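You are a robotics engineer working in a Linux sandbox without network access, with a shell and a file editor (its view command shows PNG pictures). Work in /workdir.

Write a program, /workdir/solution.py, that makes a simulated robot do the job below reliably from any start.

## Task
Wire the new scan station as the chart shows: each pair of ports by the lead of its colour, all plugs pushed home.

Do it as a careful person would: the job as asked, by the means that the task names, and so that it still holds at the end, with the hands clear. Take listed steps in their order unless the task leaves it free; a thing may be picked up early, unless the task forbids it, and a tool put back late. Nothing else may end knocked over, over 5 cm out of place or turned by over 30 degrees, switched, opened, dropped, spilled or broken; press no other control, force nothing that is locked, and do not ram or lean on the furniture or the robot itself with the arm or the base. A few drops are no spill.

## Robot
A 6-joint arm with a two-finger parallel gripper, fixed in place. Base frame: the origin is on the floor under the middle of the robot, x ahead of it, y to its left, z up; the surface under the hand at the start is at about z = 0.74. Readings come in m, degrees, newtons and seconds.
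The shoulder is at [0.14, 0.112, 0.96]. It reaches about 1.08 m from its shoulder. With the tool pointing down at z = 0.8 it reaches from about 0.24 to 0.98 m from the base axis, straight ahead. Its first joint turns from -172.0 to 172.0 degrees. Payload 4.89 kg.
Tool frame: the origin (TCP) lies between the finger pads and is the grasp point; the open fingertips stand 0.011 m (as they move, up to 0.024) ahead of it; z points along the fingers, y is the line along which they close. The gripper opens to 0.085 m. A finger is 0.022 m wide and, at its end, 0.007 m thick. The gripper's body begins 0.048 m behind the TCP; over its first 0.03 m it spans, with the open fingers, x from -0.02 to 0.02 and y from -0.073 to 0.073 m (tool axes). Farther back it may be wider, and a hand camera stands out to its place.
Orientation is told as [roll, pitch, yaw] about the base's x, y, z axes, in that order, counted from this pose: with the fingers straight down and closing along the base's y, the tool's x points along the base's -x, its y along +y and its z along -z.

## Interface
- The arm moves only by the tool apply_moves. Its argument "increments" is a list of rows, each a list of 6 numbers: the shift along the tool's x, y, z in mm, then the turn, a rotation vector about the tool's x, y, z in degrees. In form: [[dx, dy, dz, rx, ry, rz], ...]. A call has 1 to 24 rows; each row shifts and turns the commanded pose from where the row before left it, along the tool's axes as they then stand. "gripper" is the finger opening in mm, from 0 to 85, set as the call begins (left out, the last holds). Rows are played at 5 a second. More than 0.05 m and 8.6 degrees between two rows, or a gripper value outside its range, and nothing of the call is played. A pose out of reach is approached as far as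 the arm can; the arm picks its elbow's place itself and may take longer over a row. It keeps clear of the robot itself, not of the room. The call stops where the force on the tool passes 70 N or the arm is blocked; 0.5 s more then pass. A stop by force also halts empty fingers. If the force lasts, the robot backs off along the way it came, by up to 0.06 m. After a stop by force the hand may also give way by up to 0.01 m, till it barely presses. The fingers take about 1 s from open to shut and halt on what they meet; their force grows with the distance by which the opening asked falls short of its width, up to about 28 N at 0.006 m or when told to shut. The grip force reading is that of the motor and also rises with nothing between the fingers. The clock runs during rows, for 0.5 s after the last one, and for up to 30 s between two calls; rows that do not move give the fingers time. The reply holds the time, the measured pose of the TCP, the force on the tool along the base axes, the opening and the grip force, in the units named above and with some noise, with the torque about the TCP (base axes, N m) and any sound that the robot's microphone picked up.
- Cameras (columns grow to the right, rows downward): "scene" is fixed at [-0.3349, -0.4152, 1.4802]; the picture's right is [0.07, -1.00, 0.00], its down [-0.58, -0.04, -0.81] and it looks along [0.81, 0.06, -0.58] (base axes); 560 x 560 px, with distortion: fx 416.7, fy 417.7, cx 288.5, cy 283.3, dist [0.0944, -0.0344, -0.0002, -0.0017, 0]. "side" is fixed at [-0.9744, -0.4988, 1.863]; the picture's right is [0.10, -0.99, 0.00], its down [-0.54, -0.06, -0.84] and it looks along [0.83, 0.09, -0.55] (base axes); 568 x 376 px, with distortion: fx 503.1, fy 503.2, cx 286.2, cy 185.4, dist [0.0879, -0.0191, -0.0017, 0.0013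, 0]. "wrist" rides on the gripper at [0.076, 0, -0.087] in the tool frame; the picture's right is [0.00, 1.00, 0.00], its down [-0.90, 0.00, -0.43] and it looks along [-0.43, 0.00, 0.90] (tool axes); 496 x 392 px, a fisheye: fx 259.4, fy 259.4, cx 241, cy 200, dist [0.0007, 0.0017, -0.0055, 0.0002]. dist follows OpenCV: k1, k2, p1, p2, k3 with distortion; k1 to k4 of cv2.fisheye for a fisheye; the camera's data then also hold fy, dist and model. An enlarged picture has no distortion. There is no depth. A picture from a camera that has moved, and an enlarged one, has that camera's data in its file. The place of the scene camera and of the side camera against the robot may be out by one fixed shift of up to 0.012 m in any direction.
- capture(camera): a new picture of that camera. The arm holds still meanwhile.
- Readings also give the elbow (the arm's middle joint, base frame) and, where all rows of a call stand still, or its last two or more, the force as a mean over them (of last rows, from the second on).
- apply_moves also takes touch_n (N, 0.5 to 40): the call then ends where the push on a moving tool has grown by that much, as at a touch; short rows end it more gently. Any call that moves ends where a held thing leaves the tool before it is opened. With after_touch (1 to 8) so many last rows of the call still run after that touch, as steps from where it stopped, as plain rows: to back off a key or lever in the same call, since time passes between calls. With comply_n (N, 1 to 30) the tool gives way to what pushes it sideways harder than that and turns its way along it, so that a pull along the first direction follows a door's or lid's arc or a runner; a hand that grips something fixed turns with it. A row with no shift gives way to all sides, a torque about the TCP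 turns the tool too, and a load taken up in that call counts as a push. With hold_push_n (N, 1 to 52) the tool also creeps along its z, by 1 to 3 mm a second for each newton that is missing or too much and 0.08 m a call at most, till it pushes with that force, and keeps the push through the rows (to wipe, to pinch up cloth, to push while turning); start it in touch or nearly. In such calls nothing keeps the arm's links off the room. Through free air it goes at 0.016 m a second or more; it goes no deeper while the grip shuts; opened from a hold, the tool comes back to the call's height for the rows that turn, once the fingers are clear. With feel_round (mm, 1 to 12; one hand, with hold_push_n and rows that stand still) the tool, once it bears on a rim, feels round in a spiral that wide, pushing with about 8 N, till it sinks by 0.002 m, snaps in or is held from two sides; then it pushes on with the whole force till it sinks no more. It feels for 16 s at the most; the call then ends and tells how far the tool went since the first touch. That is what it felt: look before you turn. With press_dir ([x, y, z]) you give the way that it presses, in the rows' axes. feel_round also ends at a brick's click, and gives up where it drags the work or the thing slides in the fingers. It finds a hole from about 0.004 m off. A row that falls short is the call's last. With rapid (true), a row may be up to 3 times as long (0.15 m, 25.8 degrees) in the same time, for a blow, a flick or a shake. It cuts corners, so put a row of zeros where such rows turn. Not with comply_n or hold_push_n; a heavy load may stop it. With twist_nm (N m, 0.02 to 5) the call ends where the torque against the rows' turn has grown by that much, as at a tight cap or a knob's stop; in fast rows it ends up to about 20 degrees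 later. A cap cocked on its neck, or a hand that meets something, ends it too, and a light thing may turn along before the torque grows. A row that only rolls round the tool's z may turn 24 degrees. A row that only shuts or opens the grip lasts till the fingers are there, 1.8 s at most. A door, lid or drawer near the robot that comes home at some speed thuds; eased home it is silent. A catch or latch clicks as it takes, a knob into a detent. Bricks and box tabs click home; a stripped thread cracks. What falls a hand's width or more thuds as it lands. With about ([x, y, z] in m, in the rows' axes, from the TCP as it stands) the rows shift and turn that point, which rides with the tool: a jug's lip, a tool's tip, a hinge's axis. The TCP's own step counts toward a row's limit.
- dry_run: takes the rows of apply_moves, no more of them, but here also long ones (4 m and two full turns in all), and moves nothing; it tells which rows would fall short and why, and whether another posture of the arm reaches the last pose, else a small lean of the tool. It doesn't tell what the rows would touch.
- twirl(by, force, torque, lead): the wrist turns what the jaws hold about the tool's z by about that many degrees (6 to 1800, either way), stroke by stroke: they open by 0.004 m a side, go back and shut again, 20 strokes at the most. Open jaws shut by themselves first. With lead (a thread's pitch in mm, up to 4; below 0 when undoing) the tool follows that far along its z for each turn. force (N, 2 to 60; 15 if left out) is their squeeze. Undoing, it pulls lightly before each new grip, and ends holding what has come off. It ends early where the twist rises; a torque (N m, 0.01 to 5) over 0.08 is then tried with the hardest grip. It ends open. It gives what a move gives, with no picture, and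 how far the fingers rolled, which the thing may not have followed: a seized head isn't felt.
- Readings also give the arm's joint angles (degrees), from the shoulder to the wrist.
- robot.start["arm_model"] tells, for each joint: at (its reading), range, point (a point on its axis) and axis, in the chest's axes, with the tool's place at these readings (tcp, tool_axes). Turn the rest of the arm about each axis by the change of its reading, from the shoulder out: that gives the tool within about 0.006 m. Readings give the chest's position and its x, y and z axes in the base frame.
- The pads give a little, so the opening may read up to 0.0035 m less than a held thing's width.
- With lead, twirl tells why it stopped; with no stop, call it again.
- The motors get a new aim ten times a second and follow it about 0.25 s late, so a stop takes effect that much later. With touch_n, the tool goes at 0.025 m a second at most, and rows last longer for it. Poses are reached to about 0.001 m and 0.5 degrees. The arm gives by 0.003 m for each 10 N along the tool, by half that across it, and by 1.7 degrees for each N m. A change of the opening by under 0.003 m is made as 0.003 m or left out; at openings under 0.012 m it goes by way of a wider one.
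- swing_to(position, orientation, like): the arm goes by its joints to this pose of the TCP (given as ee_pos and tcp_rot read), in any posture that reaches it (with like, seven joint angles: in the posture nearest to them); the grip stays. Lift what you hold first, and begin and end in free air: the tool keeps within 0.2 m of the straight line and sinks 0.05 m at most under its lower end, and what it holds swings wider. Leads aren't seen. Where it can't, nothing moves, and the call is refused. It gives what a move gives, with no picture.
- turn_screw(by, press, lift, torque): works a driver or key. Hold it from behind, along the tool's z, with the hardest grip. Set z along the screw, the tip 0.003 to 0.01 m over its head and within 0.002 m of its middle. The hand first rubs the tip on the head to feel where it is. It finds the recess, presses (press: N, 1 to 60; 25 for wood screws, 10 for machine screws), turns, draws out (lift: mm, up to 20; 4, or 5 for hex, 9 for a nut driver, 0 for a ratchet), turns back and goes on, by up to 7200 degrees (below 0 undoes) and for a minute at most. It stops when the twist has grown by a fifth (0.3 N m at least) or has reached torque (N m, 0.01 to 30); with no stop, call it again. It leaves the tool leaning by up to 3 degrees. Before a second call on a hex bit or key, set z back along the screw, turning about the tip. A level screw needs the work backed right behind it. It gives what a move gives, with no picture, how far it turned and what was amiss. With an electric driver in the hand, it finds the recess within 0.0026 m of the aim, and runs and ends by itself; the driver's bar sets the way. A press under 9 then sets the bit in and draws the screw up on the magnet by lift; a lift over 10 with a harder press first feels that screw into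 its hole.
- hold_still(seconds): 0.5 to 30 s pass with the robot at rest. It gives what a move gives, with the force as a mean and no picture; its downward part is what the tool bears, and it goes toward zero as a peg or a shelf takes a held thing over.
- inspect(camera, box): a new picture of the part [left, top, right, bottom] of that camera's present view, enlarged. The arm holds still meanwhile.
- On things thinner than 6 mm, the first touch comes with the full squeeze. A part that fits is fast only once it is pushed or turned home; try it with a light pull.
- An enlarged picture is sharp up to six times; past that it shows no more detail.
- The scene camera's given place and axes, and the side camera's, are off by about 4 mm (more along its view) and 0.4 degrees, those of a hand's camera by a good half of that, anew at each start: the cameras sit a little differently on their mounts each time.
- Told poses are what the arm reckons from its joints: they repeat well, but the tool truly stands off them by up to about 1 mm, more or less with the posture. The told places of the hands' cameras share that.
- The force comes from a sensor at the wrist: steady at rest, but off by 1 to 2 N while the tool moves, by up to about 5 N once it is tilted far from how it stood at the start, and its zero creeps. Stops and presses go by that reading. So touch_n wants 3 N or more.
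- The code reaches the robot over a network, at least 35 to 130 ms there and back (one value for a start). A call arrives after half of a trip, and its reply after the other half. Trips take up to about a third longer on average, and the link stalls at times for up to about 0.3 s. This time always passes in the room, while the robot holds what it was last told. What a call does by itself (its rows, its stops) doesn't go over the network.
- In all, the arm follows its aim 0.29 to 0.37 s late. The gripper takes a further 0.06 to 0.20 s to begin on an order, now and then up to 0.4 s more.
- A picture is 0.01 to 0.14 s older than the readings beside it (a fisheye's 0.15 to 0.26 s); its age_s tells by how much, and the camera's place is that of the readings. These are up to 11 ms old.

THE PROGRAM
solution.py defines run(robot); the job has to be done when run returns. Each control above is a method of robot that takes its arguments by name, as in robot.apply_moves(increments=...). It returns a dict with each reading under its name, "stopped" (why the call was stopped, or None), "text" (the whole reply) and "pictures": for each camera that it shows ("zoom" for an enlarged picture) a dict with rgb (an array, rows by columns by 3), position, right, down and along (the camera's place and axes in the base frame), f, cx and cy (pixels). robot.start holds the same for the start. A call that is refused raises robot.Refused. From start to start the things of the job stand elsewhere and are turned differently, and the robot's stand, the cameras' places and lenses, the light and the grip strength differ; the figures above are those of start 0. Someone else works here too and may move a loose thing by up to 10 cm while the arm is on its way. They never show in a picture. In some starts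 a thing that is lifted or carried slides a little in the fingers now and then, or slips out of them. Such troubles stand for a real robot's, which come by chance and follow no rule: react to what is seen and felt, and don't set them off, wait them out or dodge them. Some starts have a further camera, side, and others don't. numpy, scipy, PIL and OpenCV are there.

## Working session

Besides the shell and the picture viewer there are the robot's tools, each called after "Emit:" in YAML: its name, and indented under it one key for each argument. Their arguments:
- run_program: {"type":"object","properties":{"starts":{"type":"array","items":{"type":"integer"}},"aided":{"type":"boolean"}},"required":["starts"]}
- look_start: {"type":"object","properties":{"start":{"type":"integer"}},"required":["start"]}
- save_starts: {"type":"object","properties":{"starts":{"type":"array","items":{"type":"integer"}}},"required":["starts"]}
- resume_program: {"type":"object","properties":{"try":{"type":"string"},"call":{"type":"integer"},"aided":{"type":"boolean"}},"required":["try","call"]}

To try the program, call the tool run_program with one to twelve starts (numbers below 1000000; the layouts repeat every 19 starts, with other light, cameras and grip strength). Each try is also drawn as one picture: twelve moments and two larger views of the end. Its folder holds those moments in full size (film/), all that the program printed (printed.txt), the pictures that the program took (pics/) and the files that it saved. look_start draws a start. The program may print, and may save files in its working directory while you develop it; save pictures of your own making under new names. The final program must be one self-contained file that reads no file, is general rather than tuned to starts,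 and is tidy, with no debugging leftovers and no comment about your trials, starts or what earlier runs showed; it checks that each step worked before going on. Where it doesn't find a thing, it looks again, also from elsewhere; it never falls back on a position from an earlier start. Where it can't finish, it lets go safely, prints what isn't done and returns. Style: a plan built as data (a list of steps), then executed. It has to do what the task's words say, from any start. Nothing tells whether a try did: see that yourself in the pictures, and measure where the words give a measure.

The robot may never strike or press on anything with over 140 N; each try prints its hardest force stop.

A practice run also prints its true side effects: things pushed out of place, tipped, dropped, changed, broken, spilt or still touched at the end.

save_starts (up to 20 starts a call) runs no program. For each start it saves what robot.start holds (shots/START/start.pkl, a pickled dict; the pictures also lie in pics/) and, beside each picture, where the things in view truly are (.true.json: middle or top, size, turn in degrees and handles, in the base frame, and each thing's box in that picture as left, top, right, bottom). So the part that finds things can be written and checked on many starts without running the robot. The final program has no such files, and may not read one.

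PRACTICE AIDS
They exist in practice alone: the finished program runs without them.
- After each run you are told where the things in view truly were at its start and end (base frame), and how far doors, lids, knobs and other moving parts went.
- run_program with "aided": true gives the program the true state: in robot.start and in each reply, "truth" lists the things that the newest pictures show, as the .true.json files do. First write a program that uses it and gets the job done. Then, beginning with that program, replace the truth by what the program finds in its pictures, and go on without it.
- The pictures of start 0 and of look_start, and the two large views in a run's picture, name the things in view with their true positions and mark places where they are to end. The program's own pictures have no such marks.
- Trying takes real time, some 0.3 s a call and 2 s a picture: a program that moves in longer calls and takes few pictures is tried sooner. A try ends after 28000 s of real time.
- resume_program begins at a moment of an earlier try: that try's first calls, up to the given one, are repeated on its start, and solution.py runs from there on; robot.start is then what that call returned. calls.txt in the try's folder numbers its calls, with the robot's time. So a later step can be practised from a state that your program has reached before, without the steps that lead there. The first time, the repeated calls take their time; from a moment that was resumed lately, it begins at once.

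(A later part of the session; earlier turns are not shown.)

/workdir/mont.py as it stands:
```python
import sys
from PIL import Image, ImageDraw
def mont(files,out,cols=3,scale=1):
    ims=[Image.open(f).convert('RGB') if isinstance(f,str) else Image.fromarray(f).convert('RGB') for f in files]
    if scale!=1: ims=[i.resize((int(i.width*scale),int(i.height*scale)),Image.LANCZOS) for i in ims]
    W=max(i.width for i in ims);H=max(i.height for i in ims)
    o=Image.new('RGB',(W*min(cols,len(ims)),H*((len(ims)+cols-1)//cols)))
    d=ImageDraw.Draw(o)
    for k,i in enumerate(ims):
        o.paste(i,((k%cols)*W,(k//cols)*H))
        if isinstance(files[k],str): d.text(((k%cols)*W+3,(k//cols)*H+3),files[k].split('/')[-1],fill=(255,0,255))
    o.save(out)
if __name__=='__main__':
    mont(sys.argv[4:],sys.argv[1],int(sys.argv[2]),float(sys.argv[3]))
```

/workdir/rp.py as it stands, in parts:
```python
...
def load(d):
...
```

```bash
cd /workdir && ls runs runs/009_start0 | head -60; cat sv.py rp.py pv.py t10.py; cat runs/009_start0/printed.txt | grep -v "spots\|push\|ease" | head -120
```

```text
runs:
002_start0
003_start0
004_start0
005_start14
005_start15
005_start17
005_start8
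006_start0
007_start0
008_start0
008_start14
009_start0
009_start14
009_start15
009_start8

runs/009_start0:
calls.txt
film
film.png
fits0.png
fits1.png
fits2.png
log.json
pics
printed.txt
solution.py
"""orthophoto of each survey of a run: python3 sv.py RUN [out]"""
import sys,rp,re,numpy as np,cv2
from lib import *
from mont import mont
def frame(d):
    m=re.search(r'station \[(.*?)\] (\S+) fix \[(.*?)\](?: \[(.*?)\] rot)?',open(d+'/printed.txt').read())
    st=Pose(np.array(m[1].split(),float)*MM,turn('z',float(m[2]))); fix=HERE.nudged([*map(float,m[3].split()),*(map(float,m[4].split()) if m[4] else (0,0,0))])
    return st,fix
def views(d):
    st,fix=frame(d); log=rp.load(d); out={}
    for i,(n,kw,r) in enumerate(log):
        if i and r.get('pictures'):
            p=list(r['pictures'].values())[0]
            if p['file']: out[i]=(p,st.inverse()*View(dict(p,rgb=np.zeros((2,2,3)))).pose*fix)
    return out
def view(e): return View(rp.fill({'pictures':{'a':e[0]}})['pictures']['a'],e[1])
def ortho(V,h=0.009):
    shape=(400,1180); corner=np.array([-.56,-.37,h]); im=np.zeros((*shape,3),np.float32); best=np.full(shape,9.0); X=corner[0]+np.arange(shape[1])*MM
    for v in V:
        a,ok=v.plane(corner,np.array([MM,0,0]),np.array([0,MM,0]),shape); d=np.where(ok,abs(X-v.pose.p[0]),9); t=d<best; im[t]=a[t]; best=np.minimum(best,d)
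    return np.clip(im[::-1]*1.3,0,255).astype(np.uint8).copy()
def surveys(d):
    A=views(d); S=[i for i,e in A.items() if 0.42<e[1].p[2]<0.47 and 'zoom' in e[0]['file'] and abs(e[1].R[2,2])>0.9]
    G=[]
    for i in S:
        if G and i-G[-1][-1]<=3 and len(G[-1])<3: G[-1].append(i)
        else: G.append([i])
    return A,G
if __name__=='__main__':
    d=sys.argv[1]; A,G=surveys(d); ims=[]
    sel=[int(x) for x in sys.argv[2].split(',')] if len(sys.argv)>2 else range(len(G))
    for g in [G[k] for k in sel]:
        im=ortho([view(A[i]) for i in g]); cv2.putText(im,f'c{g[-1]}',(5,390),0,0.9,(255,0,255),2); ims.append(im)
    print(G); mont(ims,'tmp/sv.png',2,0.8)
"""offline replay of a recorded try: python3 rp.py RUN_DIR"""
import glob,json,sys,numpy as np
from PIL import Image
def load(d):
    log=json.load(open(d+'/log.json'))
    fs=sorted(glob.glob(d+'/pics/[0-9]*.png'),key=lambda f:int(f.split('/')[-1].split('_')[0])); first=[f for f in fs if '/000_' in f]; rest=[f for f in fs if '/000_' not in f]
    k=0
    for i,(name,kw,r) in enumerate(log):
        for c,p in (r.get('pictures') or {}).items():
            if i==0:
                ff=[f for f in first if c in f.split('/')[-1]]; p['file']=ff[0] if ff else None
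            else:
                p['file']=rest[k] if k<len(rest) else None; k+=1
    return log
def fill(r):
    r=dict(r)
    if r.get('pictures'): r['pictures']={c:dict(p,rgb=np.array(Image.open(p['file']).convert('RGB'))) for c,p in r['pictures'].items()}
    return r
class Diverged(BaseException): pass
class Fake:
    offline=True
    class Refused(Exception): pass
    def __init__(s,d): s.log=load(d); s.i=0; s.start=fill(s.log[0][2])
    def __getattr__(s,name):
        def call(**kw):
            s.i+=1
            if s.i>=len(s.log) or s.log[s.i][0]!=name: raise Diverged(f'call {s.i}: {name} vs {s.log[s.i][0] if s.i<len(s.log) else None}')
            return fill(s.log[s.i][2])
        return call
def picfile(d,call):
    log=load(d); return list(log[call][2]['pictures'].values())[0]['file']
if __name__=='__main__':
    import lib
    try: lib.run(Fake(sys.argv[1]))
    except Diverged as e: print('DIVERGED',e)
    lib.SAVE_SHOWN('tmp/')
# picture of a table map: orthophoto + points + plugs
import sys,lib
from sv import *
from t10 import leads
RGB=dict(black=(0,0,0),blue=(0,80,255),red=(255,0,0),green=(0,200,0),yellow=(255,160,0),white=(255,0,255))
def px(p): p=np.asarray(p); return np.stack([(p[...,0]+.56)/MM,399-(p[...,1]+.37)/MM],-1)
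def draw(V,plugged,model=None):
    T=TableMap(V,leads,plugged); im=ortho(V); im=cv2.resize(im,None,fx=1.5,fy=1.5)
    loose={}
    for l in leads:
        for q in px(T.points(l))*1.5: cv2.circle(im,tuple(int(v) for v in q),0,RGB[l.colour],-1)
        n=sum(p not in plugged for p in l.ports)
        m=match_plugs(l,T.plugs[l],plugged); loose.update(m)
        for port,g in m.items():
            c=g([(a*.011-.0025,b*(l.kind.width/2+.011),0) for a,b in((1,1),(1,-1),(-1,-1),(-1,1))]); cv2.polylines(im,[(px(c)*1.5).astype(np.int32)],True,(0,255,255),1)
    if model:
        for l in leads:
            for pl in model(l):
                h,r,g=foreseen(l,loose,pl); cv2.polylines(im,[(px(h)*1.5).astype(np.int32)],False,RGB[l.colour],1)
    return im
if __name__=='__main__':
    ims=[]
    for d in sys.argv[1:]:
        A,G=surveys(d); ims.append(draw([view(A[i]) for i in G[0]],{},lambda l:[l.ports]))
    mont(ims,'tmp/m.png',1,1)
# planner on recorded first surveys
import sys,time,lib,pickle
from sv import *
lib.dbg=lambda *a: print(*a) if a[0]=='order' else None
P={p.name:p for p in PORTS}
leads=[Lead(c,(P[a],P[b])) for c,a,b in [("black","PRINTER DC","POWER A"),("blue","PRINTER USB","TERMINAL 1"),("red","POWER B","TERMINAL DC"),("green","TERMINAL 3","SCANNER USB"),("yellow","TERMINAL LAN","NETWORK LAN"),("white","TERMINAL 2","SCALE USB")]]
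if __name__=='__main__':
  for d in sys.argv[1:]:
    A,G=surveys(d); t=time.time(); T=TableMap([view(A[i]) for i in G[0]],leads,{}); loose={}
    for l in leads: loose.update(match_plugs(l,T.plugs[l],{}))
    t1=time.time(); wiring_order(leads,loose,T); print(len(loose),t1-t,time.time()-t1)
[c2 t5] rough 0.49
[c20 t26] station [ 624.57 -386.32  739.32] -135.08 fix [ 0.6   0.16 -3.62] [0.17 0.07 0.42] rot [5, 4, 4, 6, 5, 6, 3, 2]
[c22 t28] chart margin 85.68 worst 49.21
[c22 t28] chart [('black', 'PRINTER DC', 'POWER A'), ('blue', 'PRINTER USB', 'TERMINAL 1'), ('red', 'POWER B', 'TERMINAL DC'), ('green', 'TERMINAL 3', 'SCANNER USB'), ('yellow', 'TERMINAL LAN', 'NETWORK LAN'), ('white', 'TERMINAL 2', 'SCALE USB')]
[c28 t36] order [('blue', 'PRINTER USB', 0.0), ('red', 'POWER B', 0.05), ('blue', 'TERMINAL 1', 0.05), ('red', 'TERMINAL DC', 0.07), ('yellow', 'TERMINAL LAN', 0.0), ('yellow', 'NETWORK LAN', 0.0), ('green', 'TERMINAL 3', 0.09), ('green', 'SCANNER USB', 2.46), ('black', 'POWER A', 0.83), ('black', 'PRINTER DC', 0.0), ('white', 'TERMINAL 2', 0.1), ('white', 'SCALE USB', 0.13)]
[c28 t36] == blue PRINTER USB [-238.   -97.     5.5]
[c30 t41]  above [-238.14  -95.46    5.5 ] [63.1  0.   0. ] 1.0 moved [-0.14  1.54  0.  ]
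[c30 t41]  room 12.0 34.17
[c32 t44]  close [-237.79  -95.29    5.54] [63.1  0.4 -0.4] 1.0
[c34 t48]  landed True [-0.2  -0.17  0.53]
[c35 t50]  grip 18.0 [-2.17  0.35 22.74]
[c37 t53]  held [-0.7  -0.85 -0.3 ] [0.2 0.2 0. ] 1.0
[c37 t53]  port True [-0.22  0.   -0.16]
[c47 t69] == red POWER B [-15.  -62.    6.5]
[c49 t72]  above [-14.27 -61.81   6.5 ] [96.2  0.   0. ] 1.0 moved [0.73 0.19 0.  ]
[c49 t72]  room 12.0 29.86
[c51 t74]  close [-14.26 -61.65   6.51] [96.2  0.4  0.4] 1.0
[c53 t78]  landed True [ 0.25  0.34 -0.15]
[c54 t80]  grip 12.7 [-2.84  0.2  21.27]
[c56 t84]  held [ 0.36 -0.63  0.13] [-0.1  0.2 -0.1] 1.0
[c56 t84]  port True [0.24 0.   0.95]
[c65 t98] == blue TERMINAL 1 [-167.  -133.     5.5]
[c67 t100]  above [-166.59 -131.84    5.5 ] [62.9  0.   0. ] 1.0 moved [0.41 1.16 0.  ]
[c67 t100]  room 28.0 -2.09
[c67 t100]  tug 24 2 [ 0. 30.  0.] 12.36
[c70 t107]  landed True [-0.59 -0.43  0.22]
[c71 t108]  cord 3.2
[c76 t117]  above [-189.03 -118.46    5.5 ] [60.8  0.   0. ] 1.0 moved [ 4.27 -0.28 -0.  ]
[c76 t117]  room 12.0 10.99
[c78 t120]  close [-188.7  -118.55    5.47] [60.8  0.4 -0.2] 1.0
[c80 t123]  landed True [ 0.51  0.39 -0.62]
[c81 t125]  grip 18.0 [-2.33  0.2  21.94]
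[c83 t129]  held [-0.06 -0.9   0.  ] [-0.1 -0.2 -0.1] 1.0
[c83 t129]  port True [-0.04  0.    0.12]
[c98 t152] order [('red', 'TERMINAL DC', 0.14), ('yellow', 'TERMINAL LAN', 0.0), ('yellow', 'NETWORK LAN', 0.0), ('green', 'TERMINAL 3', 0.1), ('green', 'SCANNER USB', 2.44), ('black', 'POWER A', 0.83), ('black', 'PRINTER DC', 0.0), ('white', 'TERMINAL 2', 0.13), ('white', 'SCALE USB', 0.16)]
[c98 t152] == red TERMINAL DC [ 69.  -93.    6.5]
[c100 t156]  above [ 68.35 -92.7    6.5 ] [68.5  0.   0. ] 0.99 moved [-0.65  0.3   0.  ]
[c100 t156]  room 12.0 11.8
[c102 t159]  close [ 68.64 -92.65   6.54] [68.7  3.7 -0.3] 1.0
[c104 t163]  landed True [ 0.09 -0.02  0.23]
[c105 t165]  grip 13.2 [-3.2   0.04 21.71]
[c107 t169]  held [-0.09 -0.87  0.02] [ 0.1 -0.6 -0.1] 1.0
[c107 t169]  port True [0.14 0.   0.25]
[c123 t192] order [('yellow', 'TERMINAL LAN', 0.0), ('yellow', 'NETWORK LAN', 0.0), ('green', 'TERMINAL 3', 0.14), ('green', 'SCANNER USB', 2.58), ('black', 'POWER A', 0.86), ('black', 'PRINTER DC', 0.0), ('white', 'TERMINAL 2', 0.13), ('white', 'SCALE USB', 0.16)]
[c123 t192] == yellow TERMINAL LAN [172. -72.   7.]
[c125 t196]  above [173.26 -71.65   7.  ] [66.  0.  0.] 1.0 moved [1.26 0.35 0.  ]
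[c125 t196]  room 12.0 28.9
[c127 t199]  close [173.04 -71.5    7.04] [66.1  0.6  0.1] 1.0
[c129 t203]  landed True [ 0.19  0.56 -0.  ]
[c130 t204]  grip 16.0 [-2.59 -0.06 20.87]
[c132 t208]  held [-0.15 -0.86  0.01] [-0.2 -0.7  0.1] 1.0
[c132 t208]  port True [-0.04  0.    0.21]
[c141 t222] == yellow NETWORK LAN [245. -99.   7.]
[c143 t225]  above [246.13 -98.3    7.  ] [63.3  0.   0. ] 1.0 moved [1.13 0.7  0.  ]
[c143 t225]  room 12.0 38.9
[c145 t228]  close [246.22 -98.64   7.  ] [63.4  0.5  0.1] 0.97
[c147 t232]  landed True [-0.5   0.53 -0.15]
[c148 t234]  grip 16.0 [-3.02 -0.62 20.79]
[c150 t237]  held [ 0.05 -0.72  0.08] [-0.1 -0.2  0. ] 1.0
[c150 t237]  port True [-0.22  0.    0.57]
[c167 t262] order [('green', 'TERMINAL 3', 0.17), ('green', 'SCANNER USB', 2.46), ('black', 'POWER A', 0.54), ('black', 'PRINTER DC', 0.0), ('white', 'TERMINAL 2', 0.11), ('white', 'SCALE USB', 0.13)]
[c167 t262] == green TERMINAL 3 [ -42.  -148.     5.5]
[c169 t266]  above [ -42.26 -147.74    5.5 ] [106.   0.   0.] 1.0 moved [-0.26  0.26  0.  ]
[c169 t266]  room 12.0 10.57
[c171 t268]  close [ -42.82 -147.72    5.46] [106.    0.6   0.2] 1.0
[c173 t272]  landed True [-0.43  0.37 -0.53]
[c174 t274]  grip 18.0 [-2.62 -0.45 21.94]
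[c176 t278]  held [ 0.64 -0.47  0.23] [-0.  -0.1 -0.2] 1.0
[c176 t278]  port True [-0.17  0.    0.16]
[c186 t294] == green SCANNER USB [  34.  -124.     5.5]
[c188 t295]  above [ 58.08 -75.15   5.5 ] [105.3   0.    0. ] 0.99 moved [24.08 48.85  0.  ]
[c188 t295]  room 20.0 -9.18
Trying again: there is no room to grip the green plug.
[c188 t295] TROUBLE there is no room to grip the green plug
[c194 t304] order [('green', 'SCANNER USB', 4.25), ('black', 'POWER A', 0.86), ('black', 'PRINTER DC', 0.0), ('white', 'TERMINAL 2', 0.13), ('white', 'SCALE USB', 0.16)]
[c194 t304] == green SCANNER USB [ 58.  -76.    5.5]
[c196 t308]  above [ 58.42 -74.46   5.5 ] [105.4   0.    0. ] 0.97 moved [0.42 1.54 0.  ]
[c196 t308]  room 20.0 -7.46
Trying again: there is no room to grip the green plug.
[c196 t308] TROUBLE there is no room to grip the green plug
[c202 t316] order [('green', 'SCANNER USB', 4.25), ('black', 'POWER A', 0.66), ('black', 'PRINTER DC', 0.01), ('white', 'TERMINAL 2', 0.11), ('white', 'SCALE USB', 0.19)]
[c202 t316] == green SCANNER USB [ 58.  -76.    5.5]
[c204 t320]  above [ 57.6  -75.45   5.5 ] [105.6   0.    0. ] 1.0 moved [-0.4   0.55  0.  ]
[c204 t320]  room 20.0 -8.19
Trying again: there is no room to grip the green plug.
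[c204 t320] TROUBLE there is no room to grip the green plug
[c210 t328] order [('green', 'SCANNER USB', 4.03), ('black', 'POWER A', 0.86), ('black', 'PRINTER DC', 0.0), ('white', 'TERMINAL 2', 0.13), ('white', 'SCALE USB', 0.16)]
[c210 t328] == green SCANNER USB [ 58.  -77.    5.5]
[c212 t332]  above [ 57.96 -75.1    5.5 ] [105.5   0.    0. ] 1.0 moved [-0.04  1.9   0.  ]
[c212 t332]  room 20.0 -8.65
Trying again: there is no room to grip the green plug.
[c212 t332] TROUBLE there is no room to grip the green plug
[c218 t340] order [('green', 'SCANNER USB', 4.3), ('black', 'POWER A', 0.86), ('black', 'PRINTER DC', 0.0), ('white', 'TERMINAL 2', 0.11), ('white', 'SCALE USB', 0.13)]
[c218 t340] == green SCANNER USB [ 57.  -76.    5.5]
[c220 t344]  above [ 57.73 -75.18   5.5 ] [105.5   0.    0. ] 1.0 moved [0.73 0.82 0.  ]
[c220 t344]  room 20.0 -8.49
Trying again: there is no room to grip the green plug.
[c220 t344] TROUBLE there is no room to grip the green plug
[c226 t352] order [('green', 'SCANNER USB', 4.25), ('black', 'POWER A', 0.86), ('black', 'PRINTER DC', 0.0), ('white', 'TERMINAL 2', 0.13), ('white', 'SCALE USB', 0.16)]
[c226 t352] == green SCANNER USB [ 58.  -76.    5.5]
[c228 t356]  above [ 57.84 -75.18   5.5 ] [105.7   0.    0. ] 1.0 moved [-0.16  0.82  0.  ]
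[c228 t356]  room 20.0 -8.46
Trying again: there is no room to grip the green plug.
[c228 t356] TROUBLE there is no room to grip the green plug
[c234 t364] order [('white', 'TERMINAL 2', 0.19), ('white', 'SCALE USB', 0.18), ('black', 'POWER A', 0.91), ('black', 'PRINTER DC', 0.05)]
[c234 t364] == white TERMINAL 2 [381.  -76.    5.5]
[c236 t369]  above [381.57 -76.16   5.5 ] [86.4  0.   0. ] 1.0 moved [ 0.57 -0.16  0.  ]
[c236 t369]  room 12.0 34.18
[c238 t372]  close [381.67 -76.18   5.58] [86.5  0.4  0. ] 1.0
[c241 t376]  landed True [-0.14 -0.37 -0.51]
[c242 t378]  grip 18.0 [-3.48 -0.27 22.01]
[c245 t385]  held [-0.17 -0.84 -0.06] [ 0.3 -0.3 -0.1] 1.0
[c245 t385]  port True [-0.05  0.    0.12]
[c254 t400] == white SCALE USB [460.  -81.    5.5]
Trying again: the white plug is not where it was.
[c256 t403] TROUBLE the white plug is not where it was
[c262 t411] order [('white', 'SCALE USB', 0.05), ('black', 'POWER A', 0.91), ('black', 'PRINTER DC', 0.05)]
[c262 t411] == white SCALE USB [ 325.  -107.     5.5]
[c264 t416]  above [ 325.26 -105.66    5.5 ] [25.1  0.   0. ] 0.97 moved [0.26 1.34 0.  ]
[c264 t416]  room 12.0 35.89
```

```bash
cd /workdir && python3 sv.py runs/009_start0 && cp tmp/sv.png tmp/sv0.png && python3 sv.py runs/009_start8 && cp tmp/sv.png tmp/sv8.png; ls shots shots/3 shots/3/pics; python3 -c "
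import json;d=json.load(open('/workdir/shots/3/pics/000_scene.true.json'));print(json.dumps(d)[:3000])"
```

```text
[[24, 26, 28], [94, 96, 98], [119, 121, 123], [163, 165, 167], [190, 192, 194], [198, 200, 202], [206, 208, 210], [214, 216, 218], [222, 224, 226], [230, 232, 234], [258, 260, 262], [282, 284, 286]]
[[24, 26, 28], [30, 32, 34], [81, 83, 85], [100, 102, 104], [106, 108, 110], [112, 114, 116], [153, 155, 157], [195, 197, 199], [201, 203, 205], [224, 226, 228], [230, 232, 234], [254, 256, 258], [315, 317, 319], [355, 357, 359]]
shots:
0
1
10
11
12
13
14
15
16
17
18
2
3
4
5
6
7
8
9

shots/3:
pics
start.pkl

shots/3/pics:
000_scene.json
000_scene.png
000_scene.true.json
000_side.json
000_side.png
000_side.true.json
000_wrist.json
000_wrist.png
000_wrist.true.json
{"time_s": 0.0, "things": [{"name": "black lead", "centre": [0.648, -0.109, 0.743], "corners": [[0.61, -0.036, 0.742], [0.571, -0.079, 0.742], [0.702, -0.208, 0.746], [0.754, -0.147, 0.746]], "top_z": 0.746, "box": [178, 350, 273, 442]}, {"name": "black plug", "centre": [0.771, -0.161, 0.746], "size": [0.013, 0.013, 0.048], "yaw": -130.0, "tilt": 90, "foot_top_z": [0.74, 0.753], "box": [163, 361, 181, 378]}, {"name": "black plug", "centre": [0.719, -0.222, 0.746], "size": [0.013, 0.013, 0.048], "yaw": -130.0, "tilt": 90, "foot_top_z": [0.74, 0.753], "box": [195, 336, 213, 352]}, {"name": "blue lead", "centre": [0.438, -0.141, 0.742], "corners": [[0.399, -0.068, 0.739], [0.363, -0.111, 0.738], [0.489, -0.239, 0.745], [0.543, -0.187, 0.745]], "top_z": 0.746, "box": [292, 344, 387, 432]}, {"name": "blue plug", "centre": [0.558, -0.201, 0.745], "size": [0.018, 0.011, 0.047], "yaw": -132.0, "tilt": 90, "foot_top_z": [0.74, 0.751], "box": [274, 349, 293, 367]}, {"name": "blue plug", "centre": [0.504, -0.254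, 0.746], "size": [0.018, 0.011, 0.047], "yaw": -135.0, "tilt": 90, "foot_top_z": [0.74, 0.751], "box": [303, 328, 322, 345]}, {"name": "red lead", "centre": [0.49, -0.239, 0.743], "corners": [[0.446, -0.168, 0.742], [0.413, -0.2, 0.742], [0.539, -0.341, 0.746], [0.593, -0.283, 0.746]], "top_z": 0.746, "box": [270, 300, 360, 379]}, {"name": "red plug", "centre": [0.609, -0.298, 0.746], "size": [0.013, 0.013, 0.048], "yaw": -133.0, "tilt": 90, "foot_top_z": [0.74, 0.753], "box": [255, 308, 272, 324]}, {"name": "red plug", "centre": [0.555, -0.356, 0.746], "size": [0.013, 0.013, 0.048], "yaw": -133.0, "tilt": 90, "foot_top_z": [0.74, 0.753], "box": [283, 287, 299, 302]}, {"name": "green lead", "centre": [0.425, -0.314, 0.742], "corners": [[0.358, -0.263, 0.742], [0.451, -0.422, 0.745], [0.519, -0.38, 0.745], [0.408, -0.235, 0.742]], "top_z": 0.745, "box": [308, 273, 386, 351]}, {"name": "green plug", "centre": [0.53, -0.398, 0.745], "size": [0.018, 0.011, 0.047], "yaw": -148.0, "tilt": 90, "foot_top_z": [0.74, 0.751], "box": [296, 270, 309, 287]}, {"name": "green plug", "centre": [0.462, -0.441, 0.745], "size": [0.018, 0.011, 0.047], "yaw": -148.0, "tilt": 90, "foot_top_z": [0.74, 0.751], "box": [327, 257, 342, 274]}, {"name": "yellow lead", "centre": [0.279, -0.332, 0.743], "corners": [[0.241, -0.259, 0.742], [0.2, -0.306, 0.742], [0.333, -0.431, 0.747], [0.385, -0.371, 0.747]], "top_z": 0.747, "box": [371, 272, 465, 345]}, {"name": "yellow plug", "centre": [0.403, -0.386, 0.747], "size": [0.016, 0.014, 0.051], "yaw": -131.0, "tilt": 90, "foot_top_z": [0.74, 0.754], "box": [351, 278, 372, 295]}, {"name": "yellow plug", "centre": [0.35, -0.447, 0.747], "size": [0.016, 0.014, 0.051], "yaw": -131.0, "tilt": 90, "foot_top_z": [0.74, 0.754], "box": [376, 257, 396, 274]}, {"name":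 "white lead", "centre": [0.262, -0.485, 0.742], "corners": [[0.225, -0.412, 0.742], [0.185, -0.454, 0.742], [0.316, -0.584, 0.745], [0.368, -0.524, 0.745]], "top_z": 0.745, "box":
```

View /workdir/tmp/sv0.png

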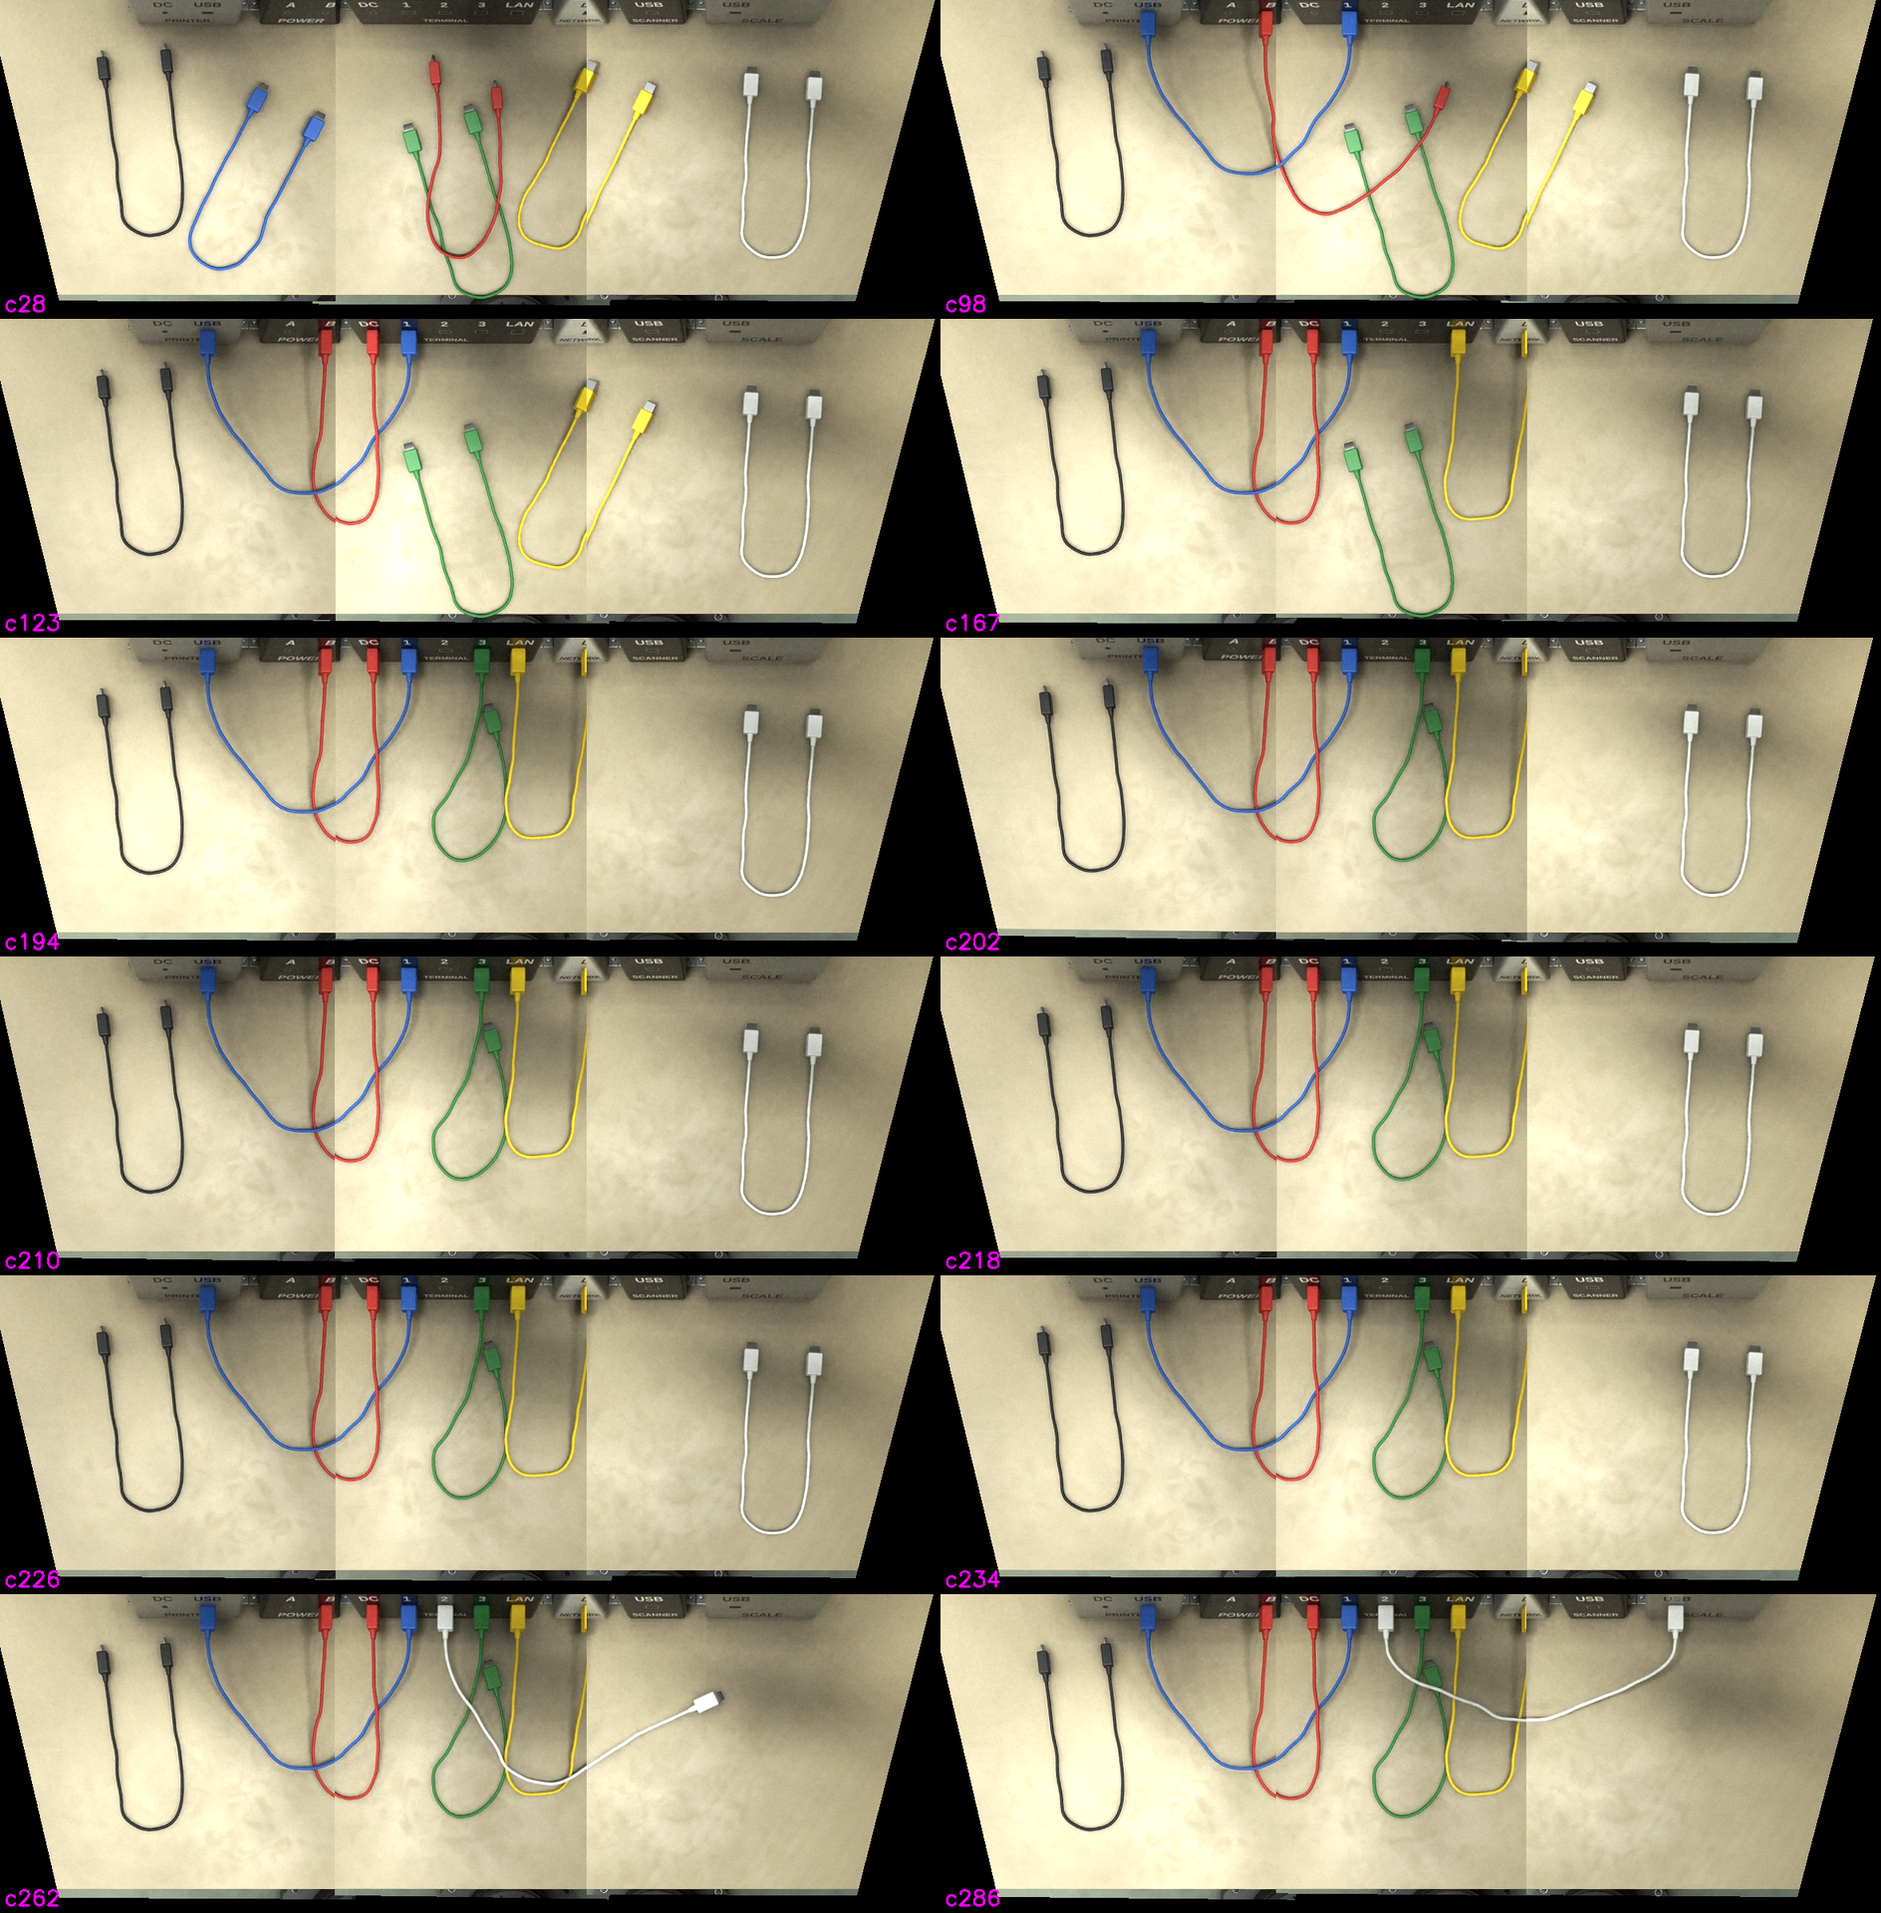

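```bash
cd /workdir && python3 sv.py runs/009_start8 0,1,2,3,4,6,7,9,11,12 && grep -v "push\|ease\|landed\| port \|held\|close" runs/009_start8/printed.txt | grep -v "spots.*\[\(0.[89][0-9]*\|1.0\)\(, \(0.[89][0-9]*\|1.0\)\)\?\]" | cut -c1-220 | head -120
```

```text
[[24, 26, 28], [30, 32, 34], [81, 83, 85], [100, 102, 104], [106, 108, 110], [112, 114, 116], [153, 155, 157], [195, 197, 199], [201, 203, 205], [224, 226, 228], [230, 232, 234], [254, 256, 258], [315, 317, 319], [355, 357, 359]]
[c2 t5] rough 0.49
[c20 t28] station [ 590.65 -490.65  739.83] -134.96 fix [ 0.89 -1.99 -2.66] [-0.01 -0.18 -0.2 ] rot [5, 4, 4, 6, 5, 6, 3, 2]
[c22 t30] chart margin 79.77 worst 48.58
[c22 t30] chart [('black', 'PRINTER DC', 'POWER A'), ('blue', 'PRINTER USB', 'TERMINAL 1'), ('red', 'POWER B', 'TERMINAL DC'), ('green', 'TERMINAL 3', 'SCANNER USB'), ('yellow', 'TERMINAL LAN', 'NETWORK LAN'), ('white', 
[c28 t39]  spots black [0.82, 0.51]
[c34 t48] order [('blue', 'PRINTER USB', 0.0), ('black', 'PRINTER DC', 0.16), ('black', 'POWER A', 0.47), ('red', 'POWER B', 0.06), ('red', 'TERMINAL DC', 0.05), ('blue', 'TERMINAL 1', 1.43), ('green', 'TERMINAL 3', 0.01
[c34 t48] == blue PRINTER USB [-252.  -106.     5.5]
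[c36 t55]  spots black [0.67]
[c36 t55]  above [-252.52 -105.43    5.5 ] [76.6  0.   0. ] 1.0 moved [-0.52  0.57  0.  ]
[c36 t55]  room 12.0 34.27
[c41 t63]  grip 18.1 [-2.97 -0.1  22.24]
[c52 t83] == black PRINTER DC [-261.  -182.     6.5]
[c54 t85]  spots black [0.87, 0.74]
[c54 t85]  above [-261.76 -182.05    6.5 ] [62.  0.  0.] 1.0 moved [-0.76 -0.05  0.  ]
[c54 t85]  room 12.0 12.27
[c59 t94]  grip 12.7 [-2.95  0.29 22.14]
[c70 t114] == black POWER A [-191.  -220.     6.5]
[c72 t116]  spots black [0.64]
[c72 t116]  spots blue [0.63]
[c72 t116]  spots red [0.78, 0.46]
[c72 t116]  above [-219.3  -202.34    6.5 ] [52.6  0.   0. ] 0.75 moved [-28.3   17.66   0.  ]
[c72 t116]  room 28.0 -5.2
[c77 t126]  grip 4.0 [-3.24  0.53 21.85]
Trying again: the fingers do not hold the plug alone.
[c79 t130] TROUBLE the fingers do not hold the plug alone
[c85 t138]  spots black [0.79]
[c85 t138] order [('black', 'POWER A', 1.35), ('red', 'POWER B', 0.25), ('red', 'TERMINAL DC', 0.05), ('blue', 'TERMINAL 1', 1.38), ('green', 'TERMINAL 3', 0.01), ('yellow', 'TERMINAL LAN', 0.1), ('yellow', 'NETWORK LAN'
[c85 t138] == black POWER A [-186.  -184.     6.5]
[c87 t144]  spots red [0.93, 0.48]
[c87 t144]  above [-186.49 -183.65    6.5 ] [26.  0.  0.] 0.87 moved [-0.49  0.35  0.  ]
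[c87 t144]  room 28.0 -5.21
[c92 t154]  grip 12.7 [-2.51 -0.8  22.07]
Trying again: the black plug has slid in the fingers.
[c98 t168] TROUBLE the black plug has slid in the fingers
[c104 t177]  spots black [0.64]
[c104 t177]  spots blue [0.57]
[c110 t186]  spots black [0.66]
[c110 t186]  spots blue [0.48]
[c116 t195]  spots black [0.66]
[c116 t195]  spots blue [0.49]
[c116 t195] order [('black', 'POWER A', 1.52), ('red', 'POWER B', 0.06), ('red', 'TERMINAL DC', 0.05), ('green', 'TERMINAL 3', 0.05), ('yellow', 'TERMINAL LAN', 0.16), ('yellow', 'NETWORK LAN', 0.1), ('white', 'TERMINAL 
[c116 t195] == black POWER A [-194.  -185.     6.5]
[c118 t199]  spots black [0.76]
[c118 t199]  spots blue [0.5]
[c118 t199]  spots red [0.92, 0.49]
[c118 t199]  above [-187.27 -181.68    6.5 ] [19.1  0.   0. ] 0.91 moved [6.73 3.32 0.  ]
[c118 t199]  room 28.0 -4.83
[c118 t199]  tug 19 12 [  0. -60.   0.] 17.09
[c122 t209]  cord 2.5
[c127 t219]  spots red [0.51, 0.46]
[c127 t219]  above [-185.02 -247.35    6.5 ] [2.4 0.  0. ] 1.0 moved [-17.41  -8.99  -0.  ]
[c127 t219]  room 20.0 -3.58
[c127 t219]  tug 14 10 [  0. -45.   0.] 13.34
[c131 t230]  cord 3.2
[c136 t240]  spots red [0.45]
[c136 t240]  above [-198.45 -287.31    6.5 ] [-10.3   0.    0. ] 1.0 moved [-15.31   5.    -0.  ]
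[c136 t240]  room 12.0 -5.4
[c136 t240]  tug 15 12 [-60.  60.   0.] 13.57
[c140 t250]  cord 3.2
[c145 t262]  spots black [0.79]
[c145 t262]  spots red [0.74]
[c145 t262]  above [-255.12 -252.31    6.5 ] [-30.1   0.    0. ] 0.97 moved [ -8.33 -34.73  -0.  ]
[c145 t262]  room 12.0 -4.29
[c157 t286]  spots black [0.62]
[c157 t286] order [('red', 'POWER B', 0.1), ('red', 'TERMINAL DC', 0.1), ('blue', 'TERMINAL 1', 0.17), ('black', 'POWER A', 0.01), ('green', 'TERMINAL 3', 0.01), ('yellow', 'TERMINAL LAN', 0.1), ('yellow', 'NETWORK LAN',
[c157 t286] == red POWER B [ -98.  -123.     6.5]
[c159 t290]  spots blue []
[c159 t290]  spots white []
[c159 t290]  above [ -99.25 -121.72    6.5 ] [92.3  0.   0. ] 0.99 moved [-1.25  1.28  0.  ]
[c159 t290]  room 12.0 34.7
[c164 t299]  grip 13.1 [-3.48  0.29 21.73]
[c175 t318] == red TERMINAL DC [ -18.  -120.     6.5]
[c177 t320]  spots black []
[c177 t320]  above [ -18.02 -116.24    6.5 ] [70.1  0.   0. ] 1.0 moved [-0.02  3.76  0.  ]
[c177 t320]  room 12.0 27.79
[c182 t329]  grip 12.7 [-3.65  0.26 21.71]
[c199 t356]  spots black [0.59]
[c205 t365]  spots black [0.74]
[c205 t365] order [('blue', 'TERMINAL 1', 0.17), ('black', 'POWER A', 0.03), ('green', 'TERMINAL 3', 0.0), ('yellow', 'TERMINAL LAN', 0.11), ('yellow', 'NETWORK LAN', 0.05), ('white', 'TERMINAL 2', 0.16), ('green', 'SCAN
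[c205 t365] == blue TERMINAL 1 [-214.  -236.     5.5]
[c207 t368]  above [-214.22 -235.97    5.5 ] [-2.8  0.   0. ] 1.0 moved [-0.22  0.03  0.  ]
[c207 t368]  room 12.0 12.16
[c212 t379]  grip 18.1 [-3.93 -0.54 22.27]
[c228 t408]  spots black [0.51]
[c234 t416] order [('black', 'POWER A', 0.03), ('green', 'TERMINAL 3', 0.0), ('yellow', 'TERMINAL LAN', 0.11), ('yellow', 'NETWORK LAN', 0.05), ('white', 'TERMINAL 2', 0.11), ('green', 'SCANNER USB', 0.46), ('white', 'SC
[c234 t416] == black POWER A [-252.  -257.     6.5]
[c236 t419]  above [-250.89 -258.28    6.5 ] [-8.4  0.   0. ] 1.0 moved [ 1.11 -1.28  0.  ]
[c236 t419]  room 12.0 37.31
[c241 t430]  grip 12.7 [-2.67 -0.25 21.43]
[c258 t459] order [('green', 'TERMINAL 3', 0.01), ('yellow', 'TERMINAL LAN', 0.1), ('yellow', 'NETWORK LAN', 0.05), ('white', 'TERMINAL 2', 0.17), ('green', 'SCANNER USB', 0.43), ('white', 'SCALE USB', 0.0)]
[c258 t459] == green TERMINAL 3 [ 57.  -73.    5.5]
[c260 t463]  spots yellow [0.79]
[c260 t463]  above [ 58.52 -71.29   5.5 ] [68.9  0.   0. ] 0.98 moved [1.52 1.71 0.  ]
[c260 t463]  room 12.0 19.98
[c265 t472]  grip 18.1 [-2.39  0.51 22.69]
[c276 t490] == yellow TERMINAL LAN [192. -68.   7.]
[c278 t493]  above [190.9  -67.34   7.  ] [91.2  0.   0. ] 1.0 moved [-1.1   0.66  0.  ]
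[c278 t493]  room 12.0 18.92
[c283 t502]  grip 16.0 [-3.2   0.4  21.46]
[c296 t524] == yellow NETWORK LAN [272. -66.   7.]
[c298 t526]  above [271.16 -65.21   7.  ] [86.4  0.   0. ] 1.0 moved [-0.84  0.79  0.  ]
[c298 t526]  room 12.0 35.21
[c303 t534]  grip 16.0 [-3.42  0.7  21.09]
[c319 t560] order [('white', 'TERMINAL 2', 0.19), ('green', 'SCANNER USB', 0.39), ('white', 'SCALE USB', 0.0)]
[c319 t560] == white TERMINAL 2 [ 237.  -136.     5.5]
[c321 t565]  above [ 236.93 -135.47    5.5 ] [38.  0.  0.] 0.98 moved [-0.07  0.53  0.  ]
[c321 t565]  room 12.0 23.36
[c326 t574]  grip 18.1 [-2.62 -0.19 22.7 ]
[c335 t592] == green SCANNER USB [ 133.  -101.     5.5]
[c337 t594]  above [ 133.27 -100.82    5.5 ] [70.2  0.   0. ] 0.99 moved [0.27 0.18 0.  ]
[c337 t594]  room 28.0 0.1
[c342 t603]  grip 18.1 [-1.89  0.32 26.12]
[c359 t631] order [('white', 'SCALE USB', 0.0)]
[c359 t631] == white SCALE USB [ 272.  -180.     5.5]
[c361 t635]  above [ 271.39 -179.68    5.5 ] [13.6  0.   0. ] 0.97 moved [-0.61  0.32  0.  ]
[c361 t635]  room 12.0 32.84
[c366 t646]  grip 18.1 [-2.83 -0.8  21.82]
All plugs are home.
```

View /workdir/tmp/sv.png

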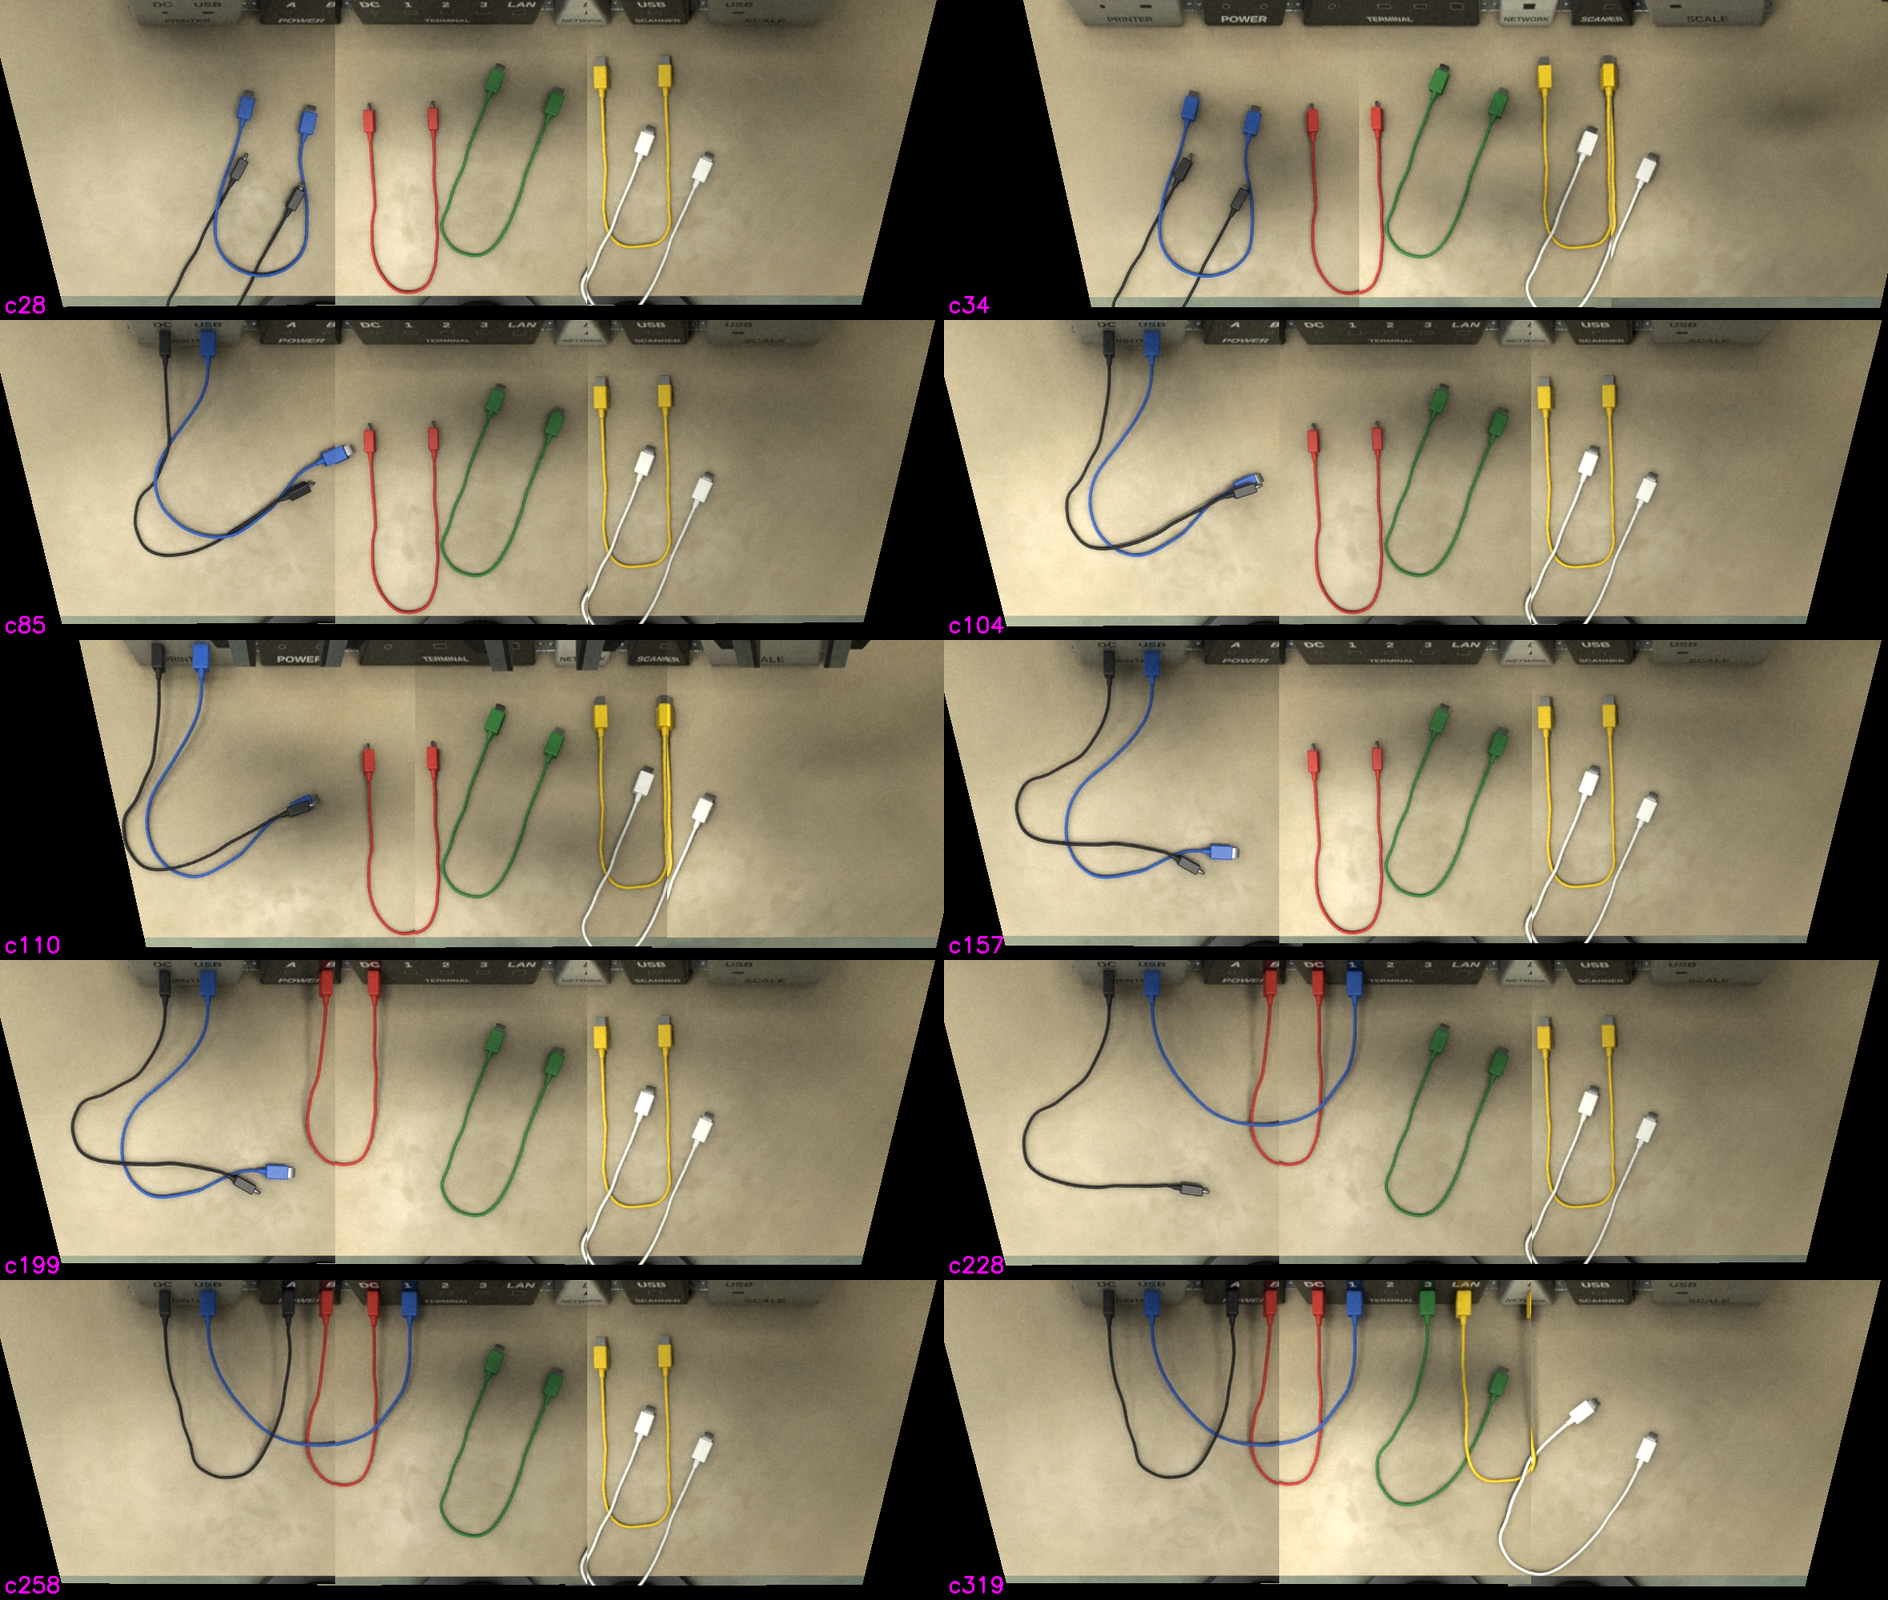

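```bash
cd /workdir && ls *.py && cat > lay.py <<'E'
import json,glob,numpy as np,cv2
from mont import mont
RGB=dict(black=(0,0,0),blue=(0,80,255),red=(255,0,0),green=(0,160,0),yellow=(255,160,0),white=(255,0,255))
def things(n):
    T={}
    for f in glob.glob(f'shots/{n}/pics/*.true.json'):
        for t in json.load(open(f))['things']: T[(t['name'],tuple(t['centre']))]=t
    return list(T.values())
if __name__=='__main__':
    print([ (t['name'],t['centre'],t.get('yaw')) for t in things(8) if 'plug' not in t['name'] and 'lead' not in t['name']])
E
python3 lay.py
```

```text
base.py
geo.py
lib.py
mont.py
pv.py
rp.py
solution.py
sv.py
t1.py
t10.py
t2.py
t3.py
t4.py
t5.py
t6.py
t7.py
t8.py
t9.py
viz.py
[]
```

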